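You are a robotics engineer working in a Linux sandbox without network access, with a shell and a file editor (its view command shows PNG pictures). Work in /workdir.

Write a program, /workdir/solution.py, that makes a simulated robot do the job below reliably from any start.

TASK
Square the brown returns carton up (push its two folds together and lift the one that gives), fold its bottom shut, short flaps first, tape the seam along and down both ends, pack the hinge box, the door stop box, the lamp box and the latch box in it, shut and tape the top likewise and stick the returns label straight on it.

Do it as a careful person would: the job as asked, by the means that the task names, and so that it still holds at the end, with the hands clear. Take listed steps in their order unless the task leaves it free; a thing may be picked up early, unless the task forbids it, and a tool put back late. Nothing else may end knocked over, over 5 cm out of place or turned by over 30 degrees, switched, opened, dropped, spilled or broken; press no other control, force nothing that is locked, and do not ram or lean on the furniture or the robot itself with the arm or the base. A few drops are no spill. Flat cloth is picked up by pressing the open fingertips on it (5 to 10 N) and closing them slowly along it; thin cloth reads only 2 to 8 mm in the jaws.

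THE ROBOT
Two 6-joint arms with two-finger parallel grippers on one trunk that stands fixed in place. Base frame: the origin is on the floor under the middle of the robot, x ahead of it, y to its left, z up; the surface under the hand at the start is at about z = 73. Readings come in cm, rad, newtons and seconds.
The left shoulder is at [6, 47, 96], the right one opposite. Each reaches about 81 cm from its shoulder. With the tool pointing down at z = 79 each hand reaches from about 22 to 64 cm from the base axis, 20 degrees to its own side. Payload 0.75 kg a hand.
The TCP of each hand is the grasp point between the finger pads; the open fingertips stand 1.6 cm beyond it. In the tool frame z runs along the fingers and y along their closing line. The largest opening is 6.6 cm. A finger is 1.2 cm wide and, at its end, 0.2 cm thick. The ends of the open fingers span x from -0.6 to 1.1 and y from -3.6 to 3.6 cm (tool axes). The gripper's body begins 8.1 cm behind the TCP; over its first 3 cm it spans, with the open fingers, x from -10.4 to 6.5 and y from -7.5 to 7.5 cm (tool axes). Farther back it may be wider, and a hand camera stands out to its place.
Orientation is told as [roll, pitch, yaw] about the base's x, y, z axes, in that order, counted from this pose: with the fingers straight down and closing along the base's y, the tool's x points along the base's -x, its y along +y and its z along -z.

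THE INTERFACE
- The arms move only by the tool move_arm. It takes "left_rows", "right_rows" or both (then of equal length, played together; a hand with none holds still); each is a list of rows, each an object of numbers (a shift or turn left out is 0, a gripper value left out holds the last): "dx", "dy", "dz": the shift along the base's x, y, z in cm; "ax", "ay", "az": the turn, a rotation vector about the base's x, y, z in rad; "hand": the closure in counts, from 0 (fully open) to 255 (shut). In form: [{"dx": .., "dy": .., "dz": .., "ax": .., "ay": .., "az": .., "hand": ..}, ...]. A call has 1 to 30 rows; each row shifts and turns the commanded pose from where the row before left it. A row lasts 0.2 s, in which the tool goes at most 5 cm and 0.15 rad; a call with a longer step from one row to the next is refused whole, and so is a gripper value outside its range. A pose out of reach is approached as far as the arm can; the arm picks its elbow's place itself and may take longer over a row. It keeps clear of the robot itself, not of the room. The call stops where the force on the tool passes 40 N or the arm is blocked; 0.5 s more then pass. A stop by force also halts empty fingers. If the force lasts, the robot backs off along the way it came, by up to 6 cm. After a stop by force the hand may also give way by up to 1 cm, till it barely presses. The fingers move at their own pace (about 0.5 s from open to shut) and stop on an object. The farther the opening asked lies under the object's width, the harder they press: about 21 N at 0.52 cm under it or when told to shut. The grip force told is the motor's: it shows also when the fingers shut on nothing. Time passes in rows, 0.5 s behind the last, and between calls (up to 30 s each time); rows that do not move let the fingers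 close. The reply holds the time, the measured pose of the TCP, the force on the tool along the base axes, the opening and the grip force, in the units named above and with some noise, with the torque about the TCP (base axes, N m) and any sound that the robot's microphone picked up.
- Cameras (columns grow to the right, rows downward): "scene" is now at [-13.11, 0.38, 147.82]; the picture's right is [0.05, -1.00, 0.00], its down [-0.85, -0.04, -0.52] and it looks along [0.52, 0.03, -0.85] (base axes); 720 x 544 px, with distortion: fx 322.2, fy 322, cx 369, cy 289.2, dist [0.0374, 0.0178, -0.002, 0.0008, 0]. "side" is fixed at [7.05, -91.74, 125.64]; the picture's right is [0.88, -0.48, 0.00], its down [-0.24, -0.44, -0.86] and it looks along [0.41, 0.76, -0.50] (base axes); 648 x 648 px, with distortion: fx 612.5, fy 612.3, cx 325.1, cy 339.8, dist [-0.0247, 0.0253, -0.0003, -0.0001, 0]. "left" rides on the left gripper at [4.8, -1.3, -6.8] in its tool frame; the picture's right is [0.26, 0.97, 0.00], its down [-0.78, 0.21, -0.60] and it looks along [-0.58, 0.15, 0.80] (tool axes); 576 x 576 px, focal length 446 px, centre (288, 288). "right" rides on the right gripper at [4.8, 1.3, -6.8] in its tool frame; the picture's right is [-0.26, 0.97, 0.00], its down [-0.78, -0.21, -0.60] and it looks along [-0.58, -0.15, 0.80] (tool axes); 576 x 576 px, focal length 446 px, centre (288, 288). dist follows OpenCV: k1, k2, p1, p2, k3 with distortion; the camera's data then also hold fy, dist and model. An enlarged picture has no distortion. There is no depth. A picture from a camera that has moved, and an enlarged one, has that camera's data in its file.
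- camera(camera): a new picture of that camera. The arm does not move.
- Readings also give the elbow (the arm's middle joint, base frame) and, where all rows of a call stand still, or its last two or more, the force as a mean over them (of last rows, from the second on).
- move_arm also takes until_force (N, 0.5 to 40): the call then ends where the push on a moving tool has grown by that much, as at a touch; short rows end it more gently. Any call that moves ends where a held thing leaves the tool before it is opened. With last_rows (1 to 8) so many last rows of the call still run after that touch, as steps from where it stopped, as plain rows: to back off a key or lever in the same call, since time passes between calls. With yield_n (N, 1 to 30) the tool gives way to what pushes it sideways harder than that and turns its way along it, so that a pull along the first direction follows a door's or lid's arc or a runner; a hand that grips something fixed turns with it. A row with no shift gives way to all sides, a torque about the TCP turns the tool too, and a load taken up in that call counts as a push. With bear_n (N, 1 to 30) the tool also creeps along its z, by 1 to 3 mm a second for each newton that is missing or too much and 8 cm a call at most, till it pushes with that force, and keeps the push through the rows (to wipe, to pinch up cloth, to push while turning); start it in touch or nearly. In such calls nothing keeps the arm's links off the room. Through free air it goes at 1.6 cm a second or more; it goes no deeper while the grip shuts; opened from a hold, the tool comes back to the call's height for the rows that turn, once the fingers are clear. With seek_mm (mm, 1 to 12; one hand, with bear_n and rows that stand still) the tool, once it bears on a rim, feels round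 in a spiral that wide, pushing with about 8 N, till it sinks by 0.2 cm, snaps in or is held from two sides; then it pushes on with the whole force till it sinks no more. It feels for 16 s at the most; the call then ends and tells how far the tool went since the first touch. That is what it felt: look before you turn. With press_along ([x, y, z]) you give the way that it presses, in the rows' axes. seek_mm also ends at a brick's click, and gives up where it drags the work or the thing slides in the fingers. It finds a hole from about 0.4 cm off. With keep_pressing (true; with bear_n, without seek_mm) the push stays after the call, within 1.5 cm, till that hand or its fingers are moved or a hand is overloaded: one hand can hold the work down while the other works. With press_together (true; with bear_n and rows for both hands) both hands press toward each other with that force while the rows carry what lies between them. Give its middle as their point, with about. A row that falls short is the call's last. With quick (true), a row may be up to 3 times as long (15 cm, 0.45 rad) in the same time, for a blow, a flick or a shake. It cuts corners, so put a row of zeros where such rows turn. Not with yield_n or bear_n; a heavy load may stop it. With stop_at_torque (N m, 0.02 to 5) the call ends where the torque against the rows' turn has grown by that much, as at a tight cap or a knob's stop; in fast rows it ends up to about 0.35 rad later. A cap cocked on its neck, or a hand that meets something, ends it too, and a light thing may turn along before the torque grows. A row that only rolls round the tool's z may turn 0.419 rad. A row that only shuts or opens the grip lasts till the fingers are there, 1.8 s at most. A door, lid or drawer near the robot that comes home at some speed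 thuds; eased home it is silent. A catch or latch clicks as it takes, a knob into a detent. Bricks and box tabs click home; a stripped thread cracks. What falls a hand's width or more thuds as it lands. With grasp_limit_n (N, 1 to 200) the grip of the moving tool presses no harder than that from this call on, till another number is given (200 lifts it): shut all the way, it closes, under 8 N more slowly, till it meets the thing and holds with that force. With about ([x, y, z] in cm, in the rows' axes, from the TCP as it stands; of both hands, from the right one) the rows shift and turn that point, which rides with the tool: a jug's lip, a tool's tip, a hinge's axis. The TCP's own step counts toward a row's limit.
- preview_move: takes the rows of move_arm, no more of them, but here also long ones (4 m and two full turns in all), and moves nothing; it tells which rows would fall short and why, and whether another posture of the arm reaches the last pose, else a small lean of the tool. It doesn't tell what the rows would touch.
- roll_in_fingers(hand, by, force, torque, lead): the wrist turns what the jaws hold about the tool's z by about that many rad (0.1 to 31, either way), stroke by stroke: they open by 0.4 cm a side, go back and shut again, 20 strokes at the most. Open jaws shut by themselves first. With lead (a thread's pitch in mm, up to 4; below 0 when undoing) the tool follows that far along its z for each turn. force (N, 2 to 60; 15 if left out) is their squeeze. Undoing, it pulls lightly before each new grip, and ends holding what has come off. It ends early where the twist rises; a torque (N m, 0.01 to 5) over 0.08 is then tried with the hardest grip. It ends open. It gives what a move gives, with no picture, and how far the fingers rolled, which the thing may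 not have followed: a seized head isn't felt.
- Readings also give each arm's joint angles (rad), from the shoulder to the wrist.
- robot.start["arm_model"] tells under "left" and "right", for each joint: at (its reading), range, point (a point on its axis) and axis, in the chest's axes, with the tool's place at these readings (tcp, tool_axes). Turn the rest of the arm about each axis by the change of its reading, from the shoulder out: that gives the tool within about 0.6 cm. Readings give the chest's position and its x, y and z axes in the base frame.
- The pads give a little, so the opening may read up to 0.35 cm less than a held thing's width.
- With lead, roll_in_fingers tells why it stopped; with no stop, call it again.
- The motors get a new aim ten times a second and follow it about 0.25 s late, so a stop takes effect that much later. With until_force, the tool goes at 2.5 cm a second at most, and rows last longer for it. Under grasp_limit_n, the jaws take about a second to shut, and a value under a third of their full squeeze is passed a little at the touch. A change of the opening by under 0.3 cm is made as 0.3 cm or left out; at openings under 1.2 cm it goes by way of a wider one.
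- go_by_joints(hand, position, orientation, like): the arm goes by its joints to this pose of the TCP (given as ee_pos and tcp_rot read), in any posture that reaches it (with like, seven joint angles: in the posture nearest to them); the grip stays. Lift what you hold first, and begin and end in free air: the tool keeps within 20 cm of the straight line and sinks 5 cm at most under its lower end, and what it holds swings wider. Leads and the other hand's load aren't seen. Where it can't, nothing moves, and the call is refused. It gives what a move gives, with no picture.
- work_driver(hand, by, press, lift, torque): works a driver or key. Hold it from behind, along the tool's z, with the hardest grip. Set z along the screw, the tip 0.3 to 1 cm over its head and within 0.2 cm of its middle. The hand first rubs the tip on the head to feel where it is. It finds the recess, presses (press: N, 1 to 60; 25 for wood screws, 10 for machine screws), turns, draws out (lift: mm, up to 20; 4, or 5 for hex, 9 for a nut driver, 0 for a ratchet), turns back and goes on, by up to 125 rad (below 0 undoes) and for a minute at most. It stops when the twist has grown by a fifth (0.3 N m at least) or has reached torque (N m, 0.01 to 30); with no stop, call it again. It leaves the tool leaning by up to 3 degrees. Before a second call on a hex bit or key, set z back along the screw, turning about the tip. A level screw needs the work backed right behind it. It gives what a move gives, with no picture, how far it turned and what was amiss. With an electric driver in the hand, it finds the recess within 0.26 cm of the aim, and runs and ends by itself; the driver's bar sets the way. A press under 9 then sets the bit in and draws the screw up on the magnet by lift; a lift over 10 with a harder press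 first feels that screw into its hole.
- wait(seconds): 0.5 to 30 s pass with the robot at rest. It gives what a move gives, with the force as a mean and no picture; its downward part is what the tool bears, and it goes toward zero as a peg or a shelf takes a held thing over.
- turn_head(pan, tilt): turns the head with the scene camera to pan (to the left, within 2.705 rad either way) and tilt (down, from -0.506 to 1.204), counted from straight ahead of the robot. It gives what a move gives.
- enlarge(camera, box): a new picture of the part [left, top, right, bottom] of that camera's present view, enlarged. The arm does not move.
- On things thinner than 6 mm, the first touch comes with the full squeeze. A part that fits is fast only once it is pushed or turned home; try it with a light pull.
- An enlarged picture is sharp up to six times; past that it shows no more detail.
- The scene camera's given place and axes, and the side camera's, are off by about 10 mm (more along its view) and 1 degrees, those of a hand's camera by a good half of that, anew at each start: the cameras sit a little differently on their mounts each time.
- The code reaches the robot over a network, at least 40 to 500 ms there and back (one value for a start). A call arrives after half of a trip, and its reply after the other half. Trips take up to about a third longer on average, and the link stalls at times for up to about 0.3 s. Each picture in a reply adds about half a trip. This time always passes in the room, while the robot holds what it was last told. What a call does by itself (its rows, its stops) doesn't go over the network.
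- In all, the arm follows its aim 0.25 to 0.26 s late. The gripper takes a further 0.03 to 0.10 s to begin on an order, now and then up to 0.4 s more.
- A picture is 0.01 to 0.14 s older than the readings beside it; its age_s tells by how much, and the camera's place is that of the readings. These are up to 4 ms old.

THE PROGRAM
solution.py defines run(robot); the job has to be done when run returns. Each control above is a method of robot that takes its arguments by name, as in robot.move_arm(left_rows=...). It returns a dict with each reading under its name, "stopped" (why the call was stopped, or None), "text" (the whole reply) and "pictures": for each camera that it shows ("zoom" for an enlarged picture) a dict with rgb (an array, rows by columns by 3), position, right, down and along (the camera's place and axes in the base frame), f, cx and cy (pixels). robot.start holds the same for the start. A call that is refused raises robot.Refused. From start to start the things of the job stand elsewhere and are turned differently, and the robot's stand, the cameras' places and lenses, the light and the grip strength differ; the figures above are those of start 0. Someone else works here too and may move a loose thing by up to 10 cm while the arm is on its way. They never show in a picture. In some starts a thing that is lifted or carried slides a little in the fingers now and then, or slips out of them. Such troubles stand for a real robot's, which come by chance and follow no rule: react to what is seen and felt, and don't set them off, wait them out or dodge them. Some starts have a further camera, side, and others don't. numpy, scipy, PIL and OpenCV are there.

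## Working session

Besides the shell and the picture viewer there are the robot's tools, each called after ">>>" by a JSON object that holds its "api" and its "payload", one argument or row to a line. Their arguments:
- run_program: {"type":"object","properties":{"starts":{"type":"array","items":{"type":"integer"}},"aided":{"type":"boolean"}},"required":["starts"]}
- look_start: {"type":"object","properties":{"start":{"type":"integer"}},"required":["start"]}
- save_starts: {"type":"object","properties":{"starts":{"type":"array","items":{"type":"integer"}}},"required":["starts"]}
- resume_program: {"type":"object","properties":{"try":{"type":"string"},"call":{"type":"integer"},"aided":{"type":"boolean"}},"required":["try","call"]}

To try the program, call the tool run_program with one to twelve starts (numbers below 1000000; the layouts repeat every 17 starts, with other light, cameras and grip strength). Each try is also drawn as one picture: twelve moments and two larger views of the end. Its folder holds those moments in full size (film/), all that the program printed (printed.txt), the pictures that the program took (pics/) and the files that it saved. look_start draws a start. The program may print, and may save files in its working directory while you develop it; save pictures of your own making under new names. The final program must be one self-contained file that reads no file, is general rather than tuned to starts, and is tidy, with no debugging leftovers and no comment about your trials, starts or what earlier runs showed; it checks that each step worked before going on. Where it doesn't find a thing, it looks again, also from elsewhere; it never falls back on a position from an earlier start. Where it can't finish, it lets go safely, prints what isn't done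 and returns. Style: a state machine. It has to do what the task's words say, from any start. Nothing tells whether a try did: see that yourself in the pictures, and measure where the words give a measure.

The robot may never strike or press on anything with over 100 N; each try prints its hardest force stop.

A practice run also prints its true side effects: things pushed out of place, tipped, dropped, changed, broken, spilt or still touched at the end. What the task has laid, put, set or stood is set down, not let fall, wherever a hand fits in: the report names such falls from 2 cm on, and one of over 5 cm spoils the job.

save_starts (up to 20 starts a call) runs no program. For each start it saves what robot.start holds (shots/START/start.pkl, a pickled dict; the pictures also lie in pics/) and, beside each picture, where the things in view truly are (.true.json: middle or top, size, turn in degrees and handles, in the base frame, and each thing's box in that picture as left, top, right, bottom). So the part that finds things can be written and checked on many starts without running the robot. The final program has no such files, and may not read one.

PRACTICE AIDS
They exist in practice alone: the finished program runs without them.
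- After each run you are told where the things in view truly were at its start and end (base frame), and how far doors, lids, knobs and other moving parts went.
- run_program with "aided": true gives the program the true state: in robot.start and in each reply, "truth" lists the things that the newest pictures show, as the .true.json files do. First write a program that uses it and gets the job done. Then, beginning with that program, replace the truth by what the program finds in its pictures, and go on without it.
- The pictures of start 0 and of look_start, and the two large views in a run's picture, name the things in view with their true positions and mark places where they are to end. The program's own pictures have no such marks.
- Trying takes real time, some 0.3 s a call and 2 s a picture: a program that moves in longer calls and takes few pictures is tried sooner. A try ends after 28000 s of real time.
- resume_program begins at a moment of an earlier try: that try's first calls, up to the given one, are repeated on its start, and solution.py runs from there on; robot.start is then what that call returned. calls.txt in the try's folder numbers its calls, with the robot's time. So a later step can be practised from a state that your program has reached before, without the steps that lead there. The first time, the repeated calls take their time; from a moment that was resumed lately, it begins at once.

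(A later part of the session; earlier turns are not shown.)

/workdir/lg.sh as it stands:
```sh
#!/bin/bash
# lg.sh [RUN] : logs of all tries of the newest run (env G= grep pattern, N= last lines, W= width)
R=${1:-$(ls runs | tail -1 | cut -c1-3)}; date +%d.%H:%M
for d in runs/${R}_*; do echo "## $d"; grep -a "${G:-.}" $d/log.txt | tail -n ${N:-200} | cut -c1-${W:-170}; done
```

>>> {"api": "run_program", "payload": {
  "starts": [7,8,13],
  "aided": true
}}

```text
start 7: the program ran to its end; ended at 179 s after 107 calls; force stops 0; side effects: returns carton back bottom is still touched; picture: runs/070_start7/film.png
truly, at the start (base frame, cm): brown returns carton middle [45.1, -24.9, 73.2], turned -78.0 degrees; hinge box middle [42.0, 8.3, 74.9], turned 96.0 degrees; brown returns carton inside top [40.7, -25.8, 81.8], turned -78.0 degrees; door stop box middle [40.9, 18.4, 75.4], turned 96.0 degrees; lamp box middle [34.2, 7.4, 76.3], turned 96.0 degrees; latch box middle [32.9, 17.5, 75.1], turned 96.0 degrees; returns label middle [51.8, 9.9, 80.5], turned -83.0 degrees; spares tray middle [37.4, 13.0, 73.6], turned 96.0 degrees; label feeder middle [54.4, 10.2, 76.7], turned -83.0 degrees; brown returns carton front bottom flap middle [35.9, -26.8, 73.2], turned to 0.0 degrees (shut 90.0, open 0.0); brown returns carton left bottom flap middle [35.6, -23.3, 73.9], turned to 0.0 degrees (shut 90.0, open 0.0); brown returns carton back bottom flap middle [39.4, -43.5, 74.2], turned to 0.0 degrees (shut 90.0, open 0.0); brown returns carton left wall middle [44.4, -21.5, 73.9], turned to 2.0 degrees (shut 90.0, open 0.0); brown returns carton back wall middle [48.6, -41.5, 74.2], turned to 178.0 degrees (shut 90.0, open 0.0); brown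 returns carton right bottom flap middle [40.5, -46.8, 73.5], turned to -0.0 degrees (shut 90.0, open 0.0); brown returns carton left top flap middle [53.2, -19.6, 73.9], turned to 0.0 degrees (shut 90.0, open 0.0)
truly, at the end (base frame, cm): brown returns carton middle [31.8, -25.9, 90.2], turned -56.0 degrees; hinge box middle [42.0, 8.3, 74.9], turned 96.0 degrees; brown returns carton inside top [38.8, -19.7, 92.8], turned -56.0 degrees; door stop box middle [40.9, 18.4, 75.4], turned 96.0 degrees; lamp box middle [34.2, 7.4, 76.3], turned 96.0 degrees; latch box middle [32.9, 17.5, 75.1], turned 96.0 degrees; returns label middle [51.8, 9.9, 80.5], turned -83.0 degrees; brown returns carton back bottom flap middle [47.4, -18.7, 98.6], turned to 9.1 degrees (shut 90.0, open 0.0); brown returns carton left bottom flap middle [33.5, -11.0, 92.9], turned to 0.8 degrees (shut 90.0, open 0.0); brown returns carton left wall middle [34.3, -15.1, 84.9], turned to 69.0 degrees (shut 90.0, open 0.0); brown returns carton front bottom flap middle [31.0, -21.6, 98.5], turned to 0.0 degrees (shut 90.0, open 0.0); brown returns carton back wall middle [48.8, -22.6, 90.2], turned to 111.0 degrees (shut 90.0, open 0.0); brown returns carton right bottom flap middle [45.5, -29.4, 103.5], turned to -1.3 degrees (shut 90.0, open 0.0); brown returns carton left top flap middle [35.0, -19.1, 76.9], turned to -0.7 degrees (shut 90.0, open 0.0); brown returns carton right wall middle [46.3, -33.4, 95.5], turned to 69.0 degrees (shut 90.0, open 0.0); brown returns carton back top flap middle [49.5, -26.9, 81.9], turned to 1.4 degrees (shut 90.0, open 0.0)
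truly, parts that move: brown returns carton front bottom flap turns from 90 (shut) to 0 (open) degrees: 0 at the start, 0 to 0 on the way, 0 at the end; brown returns carton left bottom flap turns from 90 (shut) to 0 (open) degrees: 0 at the start, 0 to 0.8 on the way, 0.8 at the end; brown returns carton back bottom flap turns from 90 (shut) to 0 (open) degrees: 0 at the start, -11.3 to 9.1 on the way, 9.1 at the end; brown returns carton left wall turns from 90 (shut) to 0 (open) degrees: 2 at the start, 2 to 95.6 on the way, 69 at the end; brown returns carton back wall turns from 90 (shut) to 0 (open) degrees: 178 at the start, 84.4 to 178 on the way, 111 at the end; brown returns carton right bottom flap turns from 90 (shut) to 0 (open) degrees: -0 at the start, -2.5 to -0 on the way, -1.3 at the end; brown returns carton left top flap turns from 90 (shut) to 0 (open) degrees: 0 at the start, -1.4 to 0 on the way, -0.7 at the end; brown returns carton front top flap turns from 90 (shut) to 0 (open) degrees: 0 at the start, 0 to 1.6 on the way, 1.4 at the end

start 8: the program ran to its end; ended at 74 s after 59 calls; force stops 0; side effects: none; picture: runs/070_start8/film.png
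truly, at the start (base frame, cm): brown returns carton middle [37.8, -5.2, 73.2], turned -84.0 degrees; hinge box middle [37.2, 20.4, 74.9], turned 79.0 degrees; brown returns carton inside top [33.4, -5.7, 81.8], turned -84.0 degrees; door stop box middle [39.1, 30.5, 75.4], turned 79.0 degrees; lamp box middle [29.5, 21.9, 76.3], turned 79.0 degrees; latch box middle [31.3, 32.0, 75.1], turned 79.0 degrees; returns label middle [55.6, 23.1, 80.5], turned -115.0 degrees; brown returns carton left wall middle [37.4, -1.7, 73.9], turned to 2.0 degrees (shut 90.0, open 0.0); brown returns carton left bottom flap middle [28.5, -2.7, 73.9], turned to 0.0 degrees (shut 90.0, open 0.0); brown returns carton front bottom flap middle [28.5, -6.2, 73.2], turned to 0.0 degrees (shut 90.0, open 0.0); brown returns carton left top flap middle [46.4, -0.7, 73.9], turned to 0.0 degrees (shut 90.0, open 0.0); spares tray middle [34.3, 26.3, 73.6], turned 79.0 degrees; brown returns carton front top flap middle [47.1, -4.2, 73.2], turned to 0.0 degrees (shut 90.0, open 0.0); brown returns carton back wall middle [39.6, -22.1, 74.2], turned to 178.0 degrees (shut 90.0, open 0.0); brown returns carton back bottom flap middle [30.3, -23.1, 74.2], turned to 0.0 degrees (shut 90.0, open 0.0); brown returns carton back top flap middle [49.0, -21.1, 74.2], turned to 0.0 degrees (shut 90.0, open 0.0)
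truly, at the end (base frame, cm): brown returns carton middle [44.0, 1.0, 73.2], turned -95.0 degrees; hinge box middle [37.2, 20.4, 74.9], turned 79.0 degrees; brown returns carton inside top [39.5, 1.4, 81.8], turned -95.0 degrees; door stop box middle [39.1, 30.5, 75.4], turned 79.0 degrees; lamp box middle [29.5, 21.9, 76.3], turned 79.0 degrees; latch box middle [31.3, 32.0, 75.1], turned 79.0 degrees; returns label middle [55.6, 23.1, 80.5], turned -115.0 degrees; brown returns carton back bottom flap middle [33.1, -14.6, 77.8], turned to 0.0 degrees (shut 90.0, open 0.0); brown returns carton right bottom flap middle [33.1, -18.4, 75.3], turned to -0.0 degrees (shut 90.0, open 0.0); brown returns carton back wall middle [42.4, -15.4, 77.8], turned to 165.7 degrees (shut 90.0, open 0.0); brown returns carton front bottom flap middle [34.6, 1.8, 73.2], turned to 0.1 degrees (shut 90.0, open 0.0); brown returns carton left bottom flap middle [35.4, 5.6, 75.6], turned to 0.3 degrees (shut 90.0, open 0.0); brown returns carton left wall middle [44.3, 4.8, 75.7], turned to 14.3 degrees (shut 90.0, open 0.0); brown returns carton back top flap middle [51.8, -16.3, 77.8], turned to 0.0 degrees (shut 90.0, open 0.0); brown returns carton front top flap middle [53.3, 0.1, 73.2], turned to 0.1 degrees (shut 90.0, open 0.0); brown returns carton left top flap middle [53.3, 3.9, 75.7], turned to 0.0 degrees (shut 90.0, open 0.0)
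truly, parts that move: brown returns carton left wall turns from 90 (shut) to 0 (open) degrees: 2 at the start, 2 to 71.2 on the way, 14.3 at the end; brown returns carton left bottom flap turns from 90 (shut) to 0 (open) degrees: 0 at the start, 0 to 0.3 on the way, 0.3 at the end; brown returns carton front bottom flap turns from 90 (shut) to 0 (open) degrees: 0 at the start, 0 to 0.1 on the way, 0.1 at the end; brown returns carton left top flap turns from 90 (shut) to 0 (open) degrees: 0 at the start, 0 to 0 on the way, 0 at the end; brown returns carton front top flap turns from 90 (shut) to 0 (open) degrees: 0 at the start, 0 to 0.1 on the way, 0.1 at the end; brown returns carton back wall turns from 90 (shut) to 0 (open) degrees: 178 at the start, 108.8 to 178 on the way, 165.7 at the end; brown returns carton back bottom flap turns from 90 (shut) to 0 (open) degrees: 0 at the start, 0 to 0 on the way, 0 at the end; brown returns carton back top flap turns from 90 (shut) to 0 (open) degrees: 0 at the start, 0 to 0 on the way, 0 at the end

start 13: the program ran to its end; ended at 201 s after 137 calls; force stops 0; side effects: returns carton left bottom is still touched; picture: runs/070_start13/film.png
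truly, at the start (base frame, cm): brown returns carton middle [50.0, -15.8, 73.2], turned -107.0 degrees; hinge box middle [43.9, 16.2, 74.9], turned 90.0 degrees; brown returns carton inside top [45.7, -14.5, 81.8], turned -107.0 degrees; door stop box middle [43.8, 26.4, 75.4], turned 90.0 degrees; lamp box middle [36.1, 16.2, 76.3], turned 90.0 degrees; latch box middle [35.8, 26.4, 75.1], turned 90.0 degrees; returns label middle [57.8, 10.4, 80.5], turned -75.0 degrees; spares tray middle [39.9, 21.4, 73.6], turned 90.0 degrees; brown returns carton left bottom flap middle [42.4, -9.8, 73.9], turned to 0.0 degrees (shut 90.0, open 0.0); brown returns carton front bottom flap middle [41.0, -13.1, 73.2], turned to 0.0 degrees (shut 90.0, open 0.0); label feeder middle [60.3, 11.1, 76.7], turned -75.0 degrees; brown returns carton left wall middle [51.0, -12.4, 73.9], turned to 2.0 degrees (shut 90.0, open 0.0); brown returns carton back bottom flap middle [36.0, -29.3, 74.2], turned to 0.0 degrees (shut 90.0, open 0.0); brown returns carton right bottom flap middle [35.4, -32.8, 73.5], turned to -0.0 degrees (shut 90.0, open 0.0); brown returns carton back wall middle [45.0, -32.0, 74.2], turned to 178.0 degrees (shut 90.0, open 0.0); brown returns carton left top flap middle [59.6, -15.1, 73.9], turned to 0.0 degrees (shut 90.0, open 0.0)
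truly, at the end (base frame, cm): brown returns carton middle [32.8, -26.0, 86.6], turned -56.0 degrees; hinge box middle [43.9, 16.2, 74.9], turned 90.0 degrees; brown returns carton inside top [40.0, -21.2, 91.1], turned -56.0 degrees; door stop box middle [43.8, 26.4, 75.4], turned 90.0 degrees; lamp box middle [36.1, 16.2, 76.3], turned 90.0 degrees; latch box middle [35.8, 26.4, 75.1], turned 90.0 degrees; returns label middle [57.8, 10.4, 80.5], turned -75.0 degrees; brown returns carton left bottom flap middle [35.6, -14.8, 90.0], turned to 107.4 degrees (shut 90.0, open 0.0); brown returns carton front bottom flap middle [32.9, -26.0, 96.0], turned to 0.2 degrees (shut 90.0, open 0.0); brown returns carton left wall middle [33.4, -11.3, 86.6], turned to 87.6 degrees (shut 90.0, open 0.0); brown returns carton right bottom flap middle [44.9, -28.0, 90.1], turned to 106.7 degrees (shut 90.0, open 0.0); brown returns carton front top flap middle [32.8, -26.0, 77.3], turned to 0.0 degrees (shut 90.0, open 0.0); brown returns carton left top flap middle [33.4, -11.3, 77.7], turned to -1.3 degrees (shut 90.0, open 0.0); brown returns carton back bottom flap middle [48.3, -16.4, 96.0], turned to -11.1 degrees (shut 90.0, open 0.0); brown returns carton right wall middle [47.1, -31.5, 86.6], turned to 87.6 degrees (shut 90.0, open 0.0); brown returns carton back wall middle [47.6, -16.9, 86.6], turned to 92.4 degrees (shut 90.0, open 0.0)
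truly, parts that move: brown returns carton left bottom flap turns from 90 (shut) to 0 (open) degrees: 0 at the start, 0 to 110.1 on the way, 107.4 at the end; brown returns carton front bottom flap turns from 90 (shut) to 0 (open) degrees: 0 at the start, 0 to 0.2 on the way, 0.2 at the end; brown returns carton left wall turns from 90 (shut) to 0 (open) degrees: 2 at the start, 2 to 128.4 on the way, 87.6 at the end; brown returns carton back bottom flap turns from 90 (shut) to 0 (open) degrees: 0 at the start, -28 to 0 on the way, -11.1 at the end; brown returns carton right bottom flap turns from 90 (shut) to 0 (open) degrees: -0 at the start, -0.1 to 164.8 on the way, 106.7 at the end; brown returns carton back wall turns from 90 (shut) to 0 (open) degrees: 178 at the start, 51.6 to 178 on the way, 92.4 at the end; brown returns carton left top flap turns from 90 (shut) to 0 (open) degrees: 0 at the start, -2 to 0 on the way, -1.3 at the end; brown returns carton front top flap turns from 90 (shut) to 0 (open) degrees: 0 at the start, -1 to 2.5 on the way, 0 at the end
```

```bash
cd /workdir && G='==\|carton\|!\|FAILED\|rror\|Trouble\|line' W=130 ./lg.sh
```

```text
30.02:13
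## runs/070_start13
== survey n=0 t=0.0
    carton n=4 (47.5,-23.9) yaw -107 roll 90 th 2.0 N0 F0 L0 R-0 | 0 0 0 0 up 0.0
== drag_flat n=11 t=5.2
    carton n=12 (47.5,-23.9) yaw -107 roll 90 th 2.0 N0 F0 L0 R-0 | 0 0 0 0 up 0.0
    carton n=15 (47.5,-23.9) yaw -107 roll 90 th 2.0 N0 F0 L0 R-0 | 0 0 0 0 up 0.1
== drag_flat n=21 t=21.4
    carton n=22 (41.8,-23.0) yaw -111 roll 90 th 2.0 N0 F0 L0 R-0 | 0 0 0 0 up 0.0
    carton n=28 (41.8,-23.1) yaw -111 roll 90 th 2.0 N0 F0 L0 R-0 | 0 0 0 0 up 0.1
== drag_flat n=39 t=46.2
    carton n=40 (39.3,-22.6) yaw -92 roll 90 th 2.0 N0 F0 L0 R-0 | 0 0 0 0 up 0.0
== open_up n=40 t=46.2
    carton n=47 (39.3,-22.6) yaw -92 roll 90 th 2.0 N-0 F0 L0 R-0 | 0 0 0 0 up 0.0
    carton n=67 (40.3,-22.2) yaw -89 roll 90 th 14.4 N0 F0 L0 R0 | 0 0 0 0 up -0.0
== push_out n=67 t=89.2
    carton n=73 (44.7,-22.4) yaw -91 roll 90 th 12.9 N0 F0 L0 R0 | 0 0 0 0 up 0.0
== push_out n=73 t=99.8
== stand_up n=73 t=99.8
    carton n=77 (44.7,-22.4) yaw -91 roll 90 th 12.9 N0 F0 L0 R0 | 0 0 0 0 up 0.0
    carton n=83 (38.5,-21.6) yaw -58 roll 1 th 25.8 N0 F-12 L0 R0 | 1 -1 0 0 up 0.5
== square_up n=83 t=118.8
    carton n=92 (38.5,-22.2) yaw -58 roll 1 th 78.9 N0 F-5 L0 R0 | 1 -1 -1 0 up 0.2
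    carton n=99 (38.9,-22.4) yaw -58 roll 1 th 91.7 N0 F-6 L0 R0 | 1 -1 -1 0 up 0.1
    carton n=106 (39.2,-22.4) yaw -55 roll 0 th 84.7 N0 F-8 L0 R0 | 0 -1 -1 1 up 0.1
== fold_short_flaps n=106 t=159.6
    carton n=107 (39.2,-22.4) yaw -55 roll 0 th 84.7 N0 F-8 L0 R0 | 0 -1 -1 1 up 0.1
    carton n=114 (39.2,-22.4) yaw -55 roll 0 th 84.7 N0 F-8 L0 R0 | 0 -1 -1 1 up 0.1
== crease_right_flap n=125 t=186.8
    carton n=127 (40.1,-22.5) yaw -53 roll 0 th 87.6 N0 F-11 L110 R56 | -1 -1 -1 1 up 0.1
== fold_far_flap n=135 t=199.8
FAILED     ~~~~~~~~~~~^^^^^^^^^^^^^^^^^^^^^^^^^^^^^^^^^^^^^^^^^^^^^^^^^^^^^^^^^^^^^^^^^^^^^^^^^^^^^^^^^^^^^^^^^^^^^^^^^^^^^
  File "solution.py", line 732, in travel
    self.arms.travel(hand, poses, self.others(*without) + self.carton.blocks(), gently)
  File "solution.py", line 527, in travel
    raise Trouble(f"the {hand} arm has no posture for {poses[0].p.round()}")
<run_path>.Trouble: the right arm has no posture for [ 50. -11. 105.]
## runs/070_start7
== survey n=0 t=0.0
    carton n=3 (46.8,-33.2) yaw -78 roll 90 th 2.0 N0 F0 L0 R-0 | 0 0 0 0 up 0.0
== drag_flat n=11 t=4.5
    carton n=12 (46.8,-33.2) yaw -78 roll 90 th 2.0 N0 F0 L0 R-0 | 0 0 0 0 up 0.0
    carton n=15 (46.8,-33.2) yaw -78 roll 90 th 2.0 N0 F0 L0 R-0 | 0 0 0 0 up 0.1
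== drag_flat n=21 t=26.7
    carton n=22 (44.0,-31.9) yaw -82 roll 90 th 2.0 N0 F0 L0 R-0 | 0 0 0 0 up 0.0
    carton n=25 (44.0,-31.9) yaw -82 roll 90 th 2.0 N0 F0 L0 R-0 | 0 0 0 0 up 0.1
== drag_flat n=31 t=42.1
    carton n=32 (42.1,-31.2) yaw -84 roll 90 th 2.0 N0 F0 L0 R-0 | 0 0 0 0 up 0.0
    carton n=35 (42.2,-31.2) yaw -84 roll 90 th 2.0 N0 F0 L0 R-0 | 0 0 0 0 up 0.1
== drag_flat n=41 t=57.2
    carton n=42 (40.9,-30.7) yaw -86 roll 90 th 2.0 N0 F0 L0 R-0 | 0 0 0 0 up 0.0
    carton n=45 (40.9,-30.7) yaw -86 roll 90 th 2.0 N0 F0 L0 R-0 | 0 0 0 0 up 0.1
== drag_flat n=51 t=71.8
    carton n=52 (40.3,-30.4) yaw -87 roll 90 th 2.0 N0 F0 L0 R-0 | 0 0 0 0 up 0.0
== open_up n=52 t=71.8
    carton n=59 (40.3,-30.4) yaw -87 roll 90 th 2.0 N0 F0 L0 R-0 | 0 0 0 0 up 0.0
    carton n=80 (41.1,-29.3) yaw -85 roll 90 th 14.7 N0 F0 L0 R-0 | 0 0 0 0 up -0.0
== push_out n=80 t=122.5
    carton n=86 (44.4,-29.2) yaw -89 roll 90 th 13.6 N0 F0 L0 R-0 | 0 0 0 0 up -0.0
== push_out n=86 t=134.2
== stand_up n=86 t=134.2
    carton n=90 (44.5,-29.2) yaw -89 roll 90 th 13.6 N0 F0 L0 R-0 | 0 0 0 0 up 0.0
    carton n=96 (39.3,-21.4) yaw -56 roll -6 th 22.0 N0 F1 L0 R0 | 1 -1 0 0 up 0.2
== square_up n=96 t=155.5
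    carton n=105 (40.0,-23.6) yaw -58 roll -5 th 69.0 N0 F9 L1 R-1 | 1 2 -1 0 up 2.3
FAILED     ~~~~~~~~~~~^^^^^^^^^^^^^^^^^^^^^^^^^^^^^^^^^^^^^^^^^^^^^^^^^^^^^^^^^^^^^^^^^^^^^^^^^^^^^
  File "solution.py", line 732, in travel
    self.arms.travel(hand, poses, self.others(*without) + self.carton.blocks(), gently)
  File "solution.py", line 527, in travel
    raise Trouble(f"the {hand} arm has no posture for {poses[0].p.round()}")
<run_path>.Trouble: the left arm has no posture for [29. -5. 90.]
## runs/070_start8
== survey n=0 t=0.0
    carton n=4 (38.7,-13.7) yaw -84 roll 90 th 2.0 N0 F0 L0 R0 | 0 0 0 0 up 0.0
== drag_flat n=11 t=4.9
    carton n=12 (38.7,-13.7) yaw -84 roll 90 th 2.0 N0 F0 L0 R0 | 0 0 0 0 up 0.0
    carton n=18 (38.7,-13.6) yaw -84 roll 90 th 2.0 N0 F0 L0 R0 | 0 0 0 0 up 0.1
== drag_flat n=27 t=27.9
    carton n=28 (45.0,-7.5) yaw -90 roll 90 th 2.0 N0 F0 L0 R0 | 0 0 0 0 up 0.0
== open_up n=28 t=27.9
    carton n=35 (44.9,-7.5) yaw -90 roll 90 th 2.0 N0 F0 L0 R-0 | 0 0 0 0 up 0.0
    carton n=54 (45.0,-7.5) yaw -90 roll 90 th 15.0 N0 F0 L0 R0 | 0 0 0 0 up 0.0
== push_out n=54 t=69.5
== stand_up n=54 t=69.5
    carton n=58 (43.2,-7.2) yaw -95 roll 90 th 14.3 N0 F0 L0 R-0 | 0 0 0 0 up 0.0
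FAILED                                           ~~~~~^^
  File "solution.py", line 882, in stand_up
  File "solution.py", line 747, in unmoved
    raise Trouble("the carton has been moved")
<run_path>.Trouble: the carton has been moved
```

```bash
cd /workdir; wc -l src/*.py dev/*.py; cat src/a_base.py
```

```text
   315 src/a_base.py
   257 src/b_arms.py
   133 src/c_things.py
   454 src/e_job.py
    17 src/g_main.py
   125 src/z_dev.py
    29 dev/cam.py
     3 dev/cfg.py
    33 dev/e1.py
    39 dev/e2.py
    33 dev/e2_pack.py
    28 dev/e2_turn2.py
    25 dev/f1.py
    27 dev/fit.py
    22 dev/g1.py
    87 dev/geo.py
    19 dev/lay.py
   272 dev/lib0.py
    14 dev/mk.py
    15 dev/mont.py
    13 dev/mx.py
    24 dev/off.py
    17 dev/p1.py
    19 dev/p2.py
     6 dev/p3.py
    22 dev/p4.py
    33 dev/p5.py
     7 dev/t1.py
    13 dev/t2.py
     4 dev/t3.py
  2105 total
"""Set up, pack, tape and label a returns carton with two arms.

Lengths are in cm and forces in N. Joint angles are in rad, all other angles in degrees.
"""
import itertools
from dataclasses import dataclass, field, replace
from typing import NamedTuple

import cv2
import numpy as np
from scipy.optimize import least_squares
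from scipy.spatial.transform import Rotation

X, Y, Z = np.eye(3)
LEFT, RIGHT = HANDS = ("left", "right")
BENCH = 73.0
JAW = 6.6


class Trouble(Exception):
    """A step did not go as planned; the state machine looks again and goes on from what it sees."""


# ---------------------------------------------------------------- geometry

def sin(a):
    return np.sin(np.radians(a))


def cos(a):
    return np.cos(np.radians(a))


def wrap(a, period=360):
    return (a + period / 2) % period - period / 2


def norm(v):
    return np.linalg.norm(v, axis=-1)


def unit(v):
    return np.asarray(v, float) / norm(v)[..., None]


def heading(az):
    return np.stack([cos(az), sin(az), np.zeros_like(az, float)], -1)


def azimuth(v):
    return np.degrees(np.arctan2(v[..., 1], v[..., 0]))


def level(p, z=0.0):
    return np.array([p[0], p[1], z])


def exp(v):
    return Rotation.from_rotvec(v).as_matrix()


def log(R):
    return Rotation.from_matrix(R).as_rotvec()


def turn(axis, angle):
    return exp(np.radians(angle) * np.asarray(axis, float))


def axes(z, y):
    z = unit(z)
    y = unit(y - z * (y @ z))
    return np.stack([np.cross(y, z), y, z], 1)


def tool(az, tilt, roll=0):
    """Tool axes: pointing toward az, tilt off straight down; at roll 0 the jaws close level."""
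    return axes(sin(tilt) * heading(az) - cos(tilt) * Z, heading(az + 90)) @ turn(Z, roll)


class Pose(NamedTuple):
    p: np.ndarray
    R: np.ndarray

    def at(self, local):
        return self.p + np.asarray(local, float) @ self.R.T

    def local(self, point):
        return (np.asarray(point, float) - self.p) @ self.R

    def shifted(self, by):
        return Pose(self.p + by, self.R)

    def back(self, by):
        return self.shifted(-by * self.R[:, 2])

    def turned(self, axis, angle, about):
        R = turn(axis, angle)
        return Pose(about + R @ (self.p - about), R @ self.R)

    def toward(self, other, share):
        return Pose(self.p + share * (other.p - self.p), exp(share * log(other.R @ self.R.T)) @ self.R)

    def __matmul__(self, other):
        return Pose(self.at(other.p), self.R @ other.R)

    def inverse(self):
        return Pose(-self.p @ self.R, self.R.T)


def placing(local, point, R):
    """The pose with axes R whose local point lies at the given one."""
    return Pose(np.asarray(point, float) - R @ np.asarray(local, float), R)


def tip(point, R, side=0, opening=JAW):
    """The pose with the fingertips' middle, or with one fingertip, at a point."""
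    return placing((0, side * opening / 2, 1.6), point, R)


# ---------------------------------------------------------------- arm model

SHOULDER = {LEFT: np.array([6, 47, 96.0]), RIGHT: np.array([6, -47, 96.0])}
MIRROR = {LEFT: np.array([-1, 1, 1, -1, 1, -1]), RIGHT: np.ones(6)}
LOWEST = np.array([-3.05, -1.81, 0.3, -3.02, -1.8, -3.02])
HIGHEST = np.array([3.05, 1.2, 3.05, 3.02, 2.16, 3.02])
STIFFNESS = np.array([85, 270, 200, 55, 75, 22.0])
SAG = np.array([0, 2.7, 1.9, 10, 7.5, 0]) / 1000
FRICTION = np.array([4.3, 5.5, 8.5, 4, 3.2, 6.5]) / 1000
LOAD_FRICTION = np.array([0, 0.9, 0, 0, 0, 0]) / 1000
DOWN = np.diag([-1.0, 1, -1])


def spin(axis, angle):
    i, j = (axis + 1) % 3, (axis + 2) % 3
    R = np.zeros(np.shape(angle) + (3, 3))
    R[..., axis, axis] = 1
    R[..., i, i] = R[..., j, j] = np.cos(angle)
    R[..., j, i] = np.sin(angle)
    R[..., i, j] = -R[..., j, i]
    return R


def links(hand, q):
    """Elbow, wrist and the axes behind each joint, for one posture or many."""
    q = q * MIRROR[hand]
    frames = list(itertools.accumulate((spin(a, q[..., j]) for j, a in enumerate((2, 1, 1, 2, 1, 2))), np.matmul))
    elbow = SHOULDER[hand] + frames[1] @ np.array([6, 0, 30.0])
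    return elbow, elbow + 30 * frames[2][..., 2], frames


def forward(hand, q):
    _, wrist, frames = links(hand, q)
    return Pose(wrist + 20 * frames[5][..., 2], frames[5])


def inverse(hand, pose):
    """Both postures for a pose, whatever the joints' ranges; none where it is too far."""
    w = pose.p - 20 * pose.R[:, 2] - SHOULDER[hand]
    d, upper = norm(w), np.hypot(6, 30)
    if not 2 < d < upper + 29.99:
        return []
    bend = np.arctan2(6, 30)
    q1 = np.arctan2(w[1], w[0])
    q2 = np.arctan2(np.hypot(w[0], w[1]), w[2]) - np.arccos((upper ** 2 + d * d - 900) / (2 * upper * d)) - bend
    q3 = np.pi - np.arccos((upper ** 2 + 900 - d * d) / (60 * upper)) + bend
    M = (spin(2, q1) @ spin(1, q2 + q3)).T @ pose.R
    return [MIRROR[hand] * [q1, q2, q3, np.arctan2(s * M[1, 2], s * M[0, 2]), s * np.arccos(np.clip(M[2, 2], -1, 1)),
                            np.arctan2(s * M[2, 1], -s * M[2, 0])] for s in (1, -1)]


def joint_room(q):
    return np.minimum(q - LOWEST, HIGHEST - q).min(-1)


def nearest_posture(hand, pose, q):
    """The posture for a pose that the arm comes to from q without a jump."""
    options = [q + wrap(s - q, 2 * np.pi) for s in inverse(hand, pose)]
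    return min(options, key=lambda s: abs(s - q).sum(), default=None)


def between(start, poses, step, twist):
    """The straight way through the poses, in short steps."""
    out = []
    for goal in poses:
        n = steps_needed(start, goal, step, twist)
        out += [start.toward(goal, (i + 1) / n) for i in range(n)]
        start = goal
    return out


def steps_needed(a, b, step, twist):
    return max(1, int(np.ceil(max(norm(b.p - a.p) / step, norm(log(b.R @ a.R.T)) / twist) - 1e-6)))


def follow(hand, q, poses):
    """The postures along the straight way through the poses; None where it leaves the arm's reach."""
    out = [q]
    for pose in between(forward(hand, q), poses, 2, 0.08):
        out.append(nearest_posture(hand, pose, out[-1]))
        if out[-1] is None:
            return None
    return np.array(out)


def joint_torques(hand, q, point, force):
    elbow, wrist, frames = links(hand, q)
    origins = np.array([SHOULDER[hand]] * 2 + [elbow] + [wrist] * 3)
    directions = np.array([R[:, a] for R, a in zip(frames, (2, 1, 1, 2, 1, 2))]) * MIRROR[hand][:, None]
    return np.cross(directions, (point - origins) / 100) @ force


def weight_torques(hand, q):
    elbow, wrist, frames = links(hand, q)
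    index = np.arange(6)
    return (joint_torques(hand, q, wrist + frames[5] @ [-1.5, 0, 10], -10 * Z)
            + joint_torques(hand, q, (elbow + wrist) / 2, -8 * Z) * (index < 3)
            + joint_torques(hand, q, (elbow + SHOULDER[hand]) / 2, -6 * Z) * (index < 2))


# ---------------------------------------------------------------- keeping clear

class Block(NamedTuple):
    pose: Pose
    half: np.ndarray


def block(centre, size, az=0.0):
    return Block(Pose(np.asarray(centre, float), turn(Z, az)), np.asarray(size, float) / 2)


FURNITURE = [block((60, 0, BENCH - 10), (120, 240, 20)), block((-3, 0, 73.3), (40, 124, 20)),
             Block(placing((-5, 0, -25), (59, -20, BENCH), turn(Y, 15)), np.array([5, 30, 25.0]))]


def hand_balls(hand, opening):
    """Balls (x, y, z, radius) round the gripper in the tool frame."""
    y = opening / 2
    balls = [(x, s * (y + dy), z, r) for s in (1, -1) for x, dy, z, r in (
        (0.1, 0.1, 1.1, 0.6), (0, 0.4, -0.6, 1.1), (0, 0.8, -2.8, 1.7), (0, 1.3, -5.6, 2.3))]
    balls += [(x, y, -9.4, 1.9) for x in (-1.9, 1.3) for y in (-5.9, -3, 0, 3, 5.9)]
    balls += [(5.2, 1.4 if hand == RIGHT else -1.4, -7.9, 1.7), (-8.8, 0, -12, 3.3), (-5, 0, -12.5, 2.5)]
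    balls += [(0, 0, z, 3.8) for z in (-13.5, -17, -21)]
    return np.array(balls)


def arm_balls(hand, q, carried):
    """Centres and radii of the balls round an arm, for one posture or many."""
    elbow, wrist, frames = links(hand, q)
    R = frames[5]
    centres = (wrist + 20 * R[..., 2])[..., None, :] + carried[:, :3] @ np.swapaxes(R, -1, -2)
    share = np.linspace(0, 0.85, 6)[:, None]
    fore = elbow[..., None, :] + share * (wrist - elbow)[..., None, :]
    upper = elbow[..., None, :] + share[1:4] * (SHOULDER[hand] - elbow)[..., None, :]
    return np.concatenate([centres, fore, upper], -2), np.r_[carried[:, 3], [3.6] * 9]


class Space:
    """What one arm has to keep clear of."""

    def __init__(self, hand, carried, blocks, other=None):
        self.hand, self.carried, self.other = hand, carried, other
        self.origins = np.array([b.pose.p for b in blocks])
        self.axes = np.array([b.pose.R for b in blocks])
        self.halves = np.array([b.half for b in blocks])

    def gaps(self, q):
        """The balls' centres, and the gap from each ball to each obstacle."""
        centres, radii = arm_balls(self.hand, q, self.carried)
        out = abs(np.einsum("...bi,bij->...bj", centres[..., None, :] - self.origins, self.axes)) - self.halves
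        gaps = norm(np.maximum(out, 0)) + np.minimum(out.max(-1), 0)
        if self.other is not None:
            apart = (norm(centres[..., None, :] - self.other[0]) - self.other[1]).min(-1)
            gaps = np.concatenate([gaps, apart[..., None]], -1)
        return centres, gaps - radii[:, None]

    def room(self, q):
        """The least gap, but for that between the fingers and the bench."""
        gaps = self.gaps(q)[1]
        gaps[..., :8, 0] = np.inf
        return gaps.min()

    def path(self, start, goal, rng, margin=2.5):
        """Postures to pass on straight joint moves from start to goal, or None."""
        ends = [self.gaps(start), self.gaps(goal)]

        def free(a, b):
            q = np.linspace(a, b, int(abs(b - a) @ [30, 30, 25, 10, 12, 8]) + 3)
            for part in (q[::5], q):
                centres, gaps = self.gaps(part)
                need = np.minimum(*(g + 0.2 * norm(centres - c)[..., None] - 0.6 for c, g in ends))
                if (gaps < np.minimum(need, margin)).any():
                    return False
            return True

        def length(*way):
            return sum(norm((b - a) * [3, 3, 2, 1, 1, 0.7]) for a, b in zip(way, way[1:]))

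        if free(start, goal):
            return [goal]
        firsts, lasts = [], []
        for spread in (0.15, 0.3, 0.5, 0.8):
            vias = start + rng.uniform(-0.1, 1.1, (120, 1)) * (goal - start)
            vias += spread * (rng.normal(size=vias.shape) * [0.7, 0.5, 0.7, 1, 1, 1] - [0, 0.5, 0, 0, 0, 0])
            for via in sorted(vias[joint_room(vias) > 0.1], key=lambda v: length(start, v, goal)):
                first, last = free(start, via), free(via, goal)
                if first and last:
                    return [via, goal]
                firsts += [via] * first
                lasts += [via] * last
            pairs = sorted(itertools.product(firsts, lasts), key=lambda ab: length(start, *ab, goal))
            for a, b in pairs[:150]:
                if free(a, b):
                    return [a, b, goal]
        return None
```

```bash
cd /workdir; cat src/b_arms.py
```

```text
# ---------------------------------------------------------------- the arms

class Push(NamedTuple):
    """A pose at which the hand also pushes with a force, at the TCP or at another point."""
    pose: Pose
    force: np.ndarray = np.zeros(3)
    point: np.ndarray = None


class Arms:
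    """Moves the soft arms, making up for their sag and friction, and keeps their readings."""

    def __init__(self, robot):
        self.robot, self.reply = robot, robot.start
        self.rng = np.random.default_rng(0)
        self.aim = {h: self.pose(h) for h in HANDS}
        self.goal = {h: Push(self.pose(h)) for h in HANDS}
        self.drift = {h: np.zeros(6) for h in HANDS}
        self.bias = {h: np.zeros(3) for h in HANDS}
        self.load = {h: np.zeros((0, 4)) for h in HANDS}
        self.sounds = ""

    def pose(self, hand):
        R = Rotation.from_euler("xyz", self.reply[hand + "_tcp_rot"]).as_matrix() @ DOWN
        return Pose(np.array(self.reply[hand + "_ee_pos"], float), R)

    def posture(self, hand):
        return np.delete(np.array(self.reply[hand + "_joint angles"], float), 2)

    def opening(self, hand):
        return self.reply[hand + "_gripper_width"]

    def force(self, hand):
        return np.array(self.reply[hand + "_force"], float)

    def carried(self, hand, opening=None):
        return np.vstack([hand_balls(hand, self.opening(hand) if opening is None else opening), self.load[hand]])

    def balls(self, hand):
        return arm_balls(hand, self.posture(hand), self.carried(hand))

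    def swept(self, hand, poses):
        """The balls that an arm passes through on its way from where it is through the poses."""
        way = follow(hand, self.posture(hand), poses)
        if way is None:
            raise Trouble(f"the {hand} arm can't follow its way")
        centres, radii = arm_balls(hand, way[::4], self.carried(hand))
        return centres.reshape(-1, 3), np.tile(radii, len(centres))

    def room(self, hand, poses, blocks, opening=JAW, other=None):
        """How well a hand can go through the poses: its least gap, or less where a joint comes near its end."""
        space = Space(hand, self.carried(hand, opening), FURNITURE + list(blocks), other)
        ways = [follow(hand, q, poses[1:]) for q in inverse(hand, poses[0])]
        return max((min(space.room(way), 12 * joint_room(way).min()) for way in ways if way is not None), default=-99)

    def call(self, name, **arguments):
        try:
            self.reply = getattr(self.robot, name)(**arguments)
        except self.robot.Refused as refusal:
            raise Trouble(f"{name} was refused: {refusal}")
        self.sounds += " ".join(line for line in self.reply["text"].splitlines() if line.startswith("heard"))
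        return self.reply["stopped"] or ("out of reach" if "out of reach" in self.reply["text"] else None)

    def heard(self):
        """The sounds since this was last asked."""
        sounds, self.sounds = self.sounds, ""
        return sounds

    def take_stock(self, hand):
        """Starts afresh from where the hand stands, after a move that the robot ended or steered."""
        self.aim[hand], self.goal[hand] = self.pose(hand), Push(self.pose(hand))
        self.bias[hand] = np.zeros(3)

    def commanded(self, hand, q, drift, push):
        """The posture to command so that the arm stands at q, having moved that way, and pushes."""
        weight = weight_torques(hand, q)
        point = push.pose.p if push.point is None else push.point
        return (q - SAG * weight + drift * (FRICTION + LOAD_FRICTION * abs(weight))
                + joint_torques(hand, q, point, push.force) / STIFFNESS)

    def commands(self, hand, pushes):
        q = nearest_posture(hand, self.goal[hand].pose, self.posture(hand))
        q, drift, out = self.posture(hand) if q is None else q, self.drift[hand], []
        for push in pushes:
            last, q = q, nearest_posture(hand, push.pose, q)
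            if q is None or joint_room(q) < -0.03 and abs(q[4]) > 0.35:
                raise Trouble(f"the {hand} arm can't reach {push.pose.p.round()}")
            drift = np.clip(drift + (q - last) / 0.003, -1, 1)
            command = self.commanded(hand, q, drift, push)
            command[2] = max(command[2], 0.3)
            out.append(forward(hand, command).shifted(self.bias[hand]))
        return out, drift

    def move(self, left=None, right=None, step=2.0, twist=0.09, grip=None, rest=0, **options):
        """Moves the hands in step along straight ways through poses or pushes; tells why it ended early."""
        ways = {h: [w] if isinstance(w, tuple) else list(w) for h, w in zip(HANDS, (left, right)) if w is not None}
        count = max(map(len, ways.values()))
        last, fine = {h: self.goal[h] for h in ways}, {h: [] for h in ways}
        for i in range(count):
            goals = {h: w[min(i, len(w) - 1)] for h, w in ways.items()}
            goals = {h: g if isinstance(g, Push) else Push(g) for h, g in goals.items()}
            n = max(max(steps_needed(last[h].pose, g.pose, step, twist), int(norm(g.force - last[h].force) / 4))
                    for h, g in goals.items())
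            for h, g in goals.items():
                for share in np.arange(1, n + 1) / n:
                    pose = last[h].pose.toward(g.pose, share)
                    point = None if g.point is None else pose.at(g.pose.local(g.point))
                    fine[h].append(Push(pose, last[h].force + share * (g.force - last[h].force), point))
            last = goals
        planned = {h: self.commands(h, fine[h] + fine[h][-1:] * rest) for h in ways}
        for h in ways:
            self.goal[h], self.drift[h] = last[h], planned[h][1]
        return self.send({h: planned[h][0] for h in ways}, grip or {}, options)

    def send(self, aims, grip, options):
        rows = {h: [] for h in aims}
        for i in range(len(next(iter(aims.values())))):
            n = max(steps_needed(self.aim[h], aims[h][i], 4.5, 0.14) for h in aims)
            for h in aims:
                old, self.aim[h] = self.aim[h], aims[h][i]
                values = np.r_[self.aim[h].p - old.p, log(self.aim[h].R @ old.R.T)] / n
                rows[h] += [row(values, grip.get(h))] * n
        for i in range(0, len(rows[h]), 30):
            stop = self.call("move_arm", **{h + "_rows": r[i:i + 30] for h, r in rows.items()}, **options)
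            if stop or "bear_n" in options:
                for h in aims:
                    self.take_stock(h)
            if stop:
                return stop
        return None

    def glide(self, left=None, right=None, **options):
        """Like move, for ways on which nothing should stop the hands."""
        stop = self.move(left, right, **options)
        if stop:
            raise Trouble(f"a move ended early: {stop}")

    def error(self, hand):
        return self.goal[hand].pose.p - self.pose(hand).p

    def settle(self, *hands, tolerance=0.25, tries=2, limit=2.0, free=None):
        """Corrects what is left between the hands and their goals, except along the free direction."""
        for _ in range(tries):
            off = {h: self.error(h) if free is None else self.error(h) - free * (self.error(h) @ free) for h in hands}
            off = {h: e for h, e in off.items() if norm(e) > tolerance}
            if not off:
                break
            for h, e in off.items():
                bias = self.bias[h] + e
                self.bias[h] = bias * min(1, limit / norm(bias))
            self.glide(**{h: self.goal[h] for h in off})

    def reach(self, left=None, right=None, tolerance=0.25, **options):
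        self.glide(left, right, **options)
        self.settle(*(h for h, way in zip(HANDS, (left, right)) if way is not None), tolerance=tolerance)

    def press(self, hand, pose, force, point=None, within=2.0):
        """Pushes on from a pose till the hand bears with the force; gives the pose at which it does."""
        way, gone = unit(force), 0.0
        for _ in range(8):
            self.glide(**{hand: Push(pose.shifted(gone * way), force, point)}, step=0.5)
            ahead = -self.error(hand) @ way
            gone += ahead
            if abs(ahead) < 0.12:
                return pose.shifted(gone * way)
            if gone > within:
                break
        raise Trouble(f"the {hand} hand finds nothing to press on")

    def track(self, hand, pushes, tolerance=0.5, tries=2, limit=2.5):
        """Goes through pushes one by one, and pushes harder or less where the hand stays off them."""
        for push in pushes:
            self.glide(**{hand: push}, step=1.5)
            self.settle(hand, tolerance=tolerance, tries=tries, limit=limit)

    def rise(self, hand, by):
        """Lifts a hand straight up, leaning it outward as little as the wrist needs."""
        top = self.pose(hand).shifted(by * Z)
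        axis = unit(np.cross(top.p - SHOULDER[hand], Z))
        for lean in (0, 8, 16, 28, 45):
            way = follow(hand, self.posture(hand), [top.turned(axis, lean, top.p)])
            if way is not None and joint_room(way[-1]) > 0.05:
                return self.glide(**{hand: top.turned(axis, lean, top.p)})
        raise Trouble(f"the {hand} arm can't rise")

    def grip(self, hand, opening, limit=200):
        """Sets the jaws to an opening, or shuts them with a force up to the limit; gives the opening reached."""
        self.call("move_arm", **{hand + "_rows": [{"hand": closure(opening)}]}, grasp_limit_n=limit)
        return self.opening(hand)

    def wait(self, seconds=0.5):
        self.call("wait", seconds=seconds)

    def best_posture(self, hand, poses):
        """The posture at the first pose from which the rest are followed best, and its worth."""
        best = None, -np.inf
        for q in inverse(hand, poses[0]):
            way = follow(hand, q, poses[1:])
            if way is not None and joint_room(way).min() > 0:
                jump = abs(np.diff(way, axis=0)).max(initial=0)
                worth = min(joint_room(way).min(), 0.4) - 0.3 * max(jump - 0.3, 0)
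                best = max(best, (q, worth - 0.02 * abs(q - self.posture(hand)).sum()), key=lambda b: b[1])
        return best

    def travel(self, hand, poses, blocks, gently=False):
        """Takes a hand round the blocks to the first pose, in a posture that suits the later ones."""
        poses = [poses] if isinstance(poses, Pose) else poses
        goal = self.best_posture(hand, poses)[0]
        if goal is None:
            raise Trouble(f"the {hand} arm has no posture for {poses[0].p.round()}")
        space = Space(hand, self.carried(hand), FURNITURE + list(blocks), self.balls(LEFT if hand == RIGHT else RIGHT))
        path = space.path(self.posture(hand), goal, self.rng)
        if path is None:
            raise Trouble(f"the {hand} arm has no free way to {poses[0].p.round()}")
        self.bias[hand] = np.zeros(3)
        for start, end in zip([self.posture(hand)] + path, path):
            way = np.linspace(start, end, int(abs(end - start).max() / 0.1) + 2)
            if gently and abs(way[:, 4]).min() > 0.3:
                self.glide(**{hand: [forward(hand, q) for q in way[1:]]}, step=4, twist=0.12)
                continue
            for q in np.linspace(start, end, int(abs(end - start).max() / (0.6 if gently else 1.3)) + 2)[1:]:
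                self.swing(hand, q)

    def swing(self, hand, q):
        self.drift[hand] = np.clip((q - self.posture(hand)) / 0.02, -1, 1)
        self.goal[hand] = Push(forward(hand, q))
        command = np.clip(self.commanded(hand, q, self.drift[hand], self.goal[hand]), LOWEST, HIGHEST)
        aim = forward(hand, command)
        stop = self.call("go_by_joints", hand=hand, position=aim.p.tolist(), like=np.insert(command, 2, 0).tolist(),
                         orientation=Rotation.from_matrix(aim.R @ DOWN).as_euler("xyz").tolist())
        self.aim[hand] = aim
        if stop:
            self.take_stock(hand)
            raise Trouble(f"the {hand} arm was stopped on its way: {stop}")

    def carry_between(self, centre, steps, force):
        """Both hands press toward each other while the point between them makes the steps."""
        for i in range(0, len(steps), 30):
            rows, before = [row(s) for s in steps[i:i + 30]], self.pose(RIGHT)
            stop = self.call("move_arm", left_rows=rows, right_rows=rows, bear_n=force, press_together=True,
                             about=(centre - before.p).tolist())
            centre = self.pose(RIGHT).at(before.local(centre))
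            for hand in HANDS:
                self.take_stock(hand)
            if stop:
                raise Trouble(f"the carry ended early: {stop}")


def closure(opening):
    return int(np.clip(255 * (1 - opening / JAW), 0, 255))


def row(values, opening=None):
    out = dict(zip(("dx", "dy", "dz", "ax", "ay", "az"), map(float, values)))
    return out if opening is None else {**out, "hand": closure(opening)}
```

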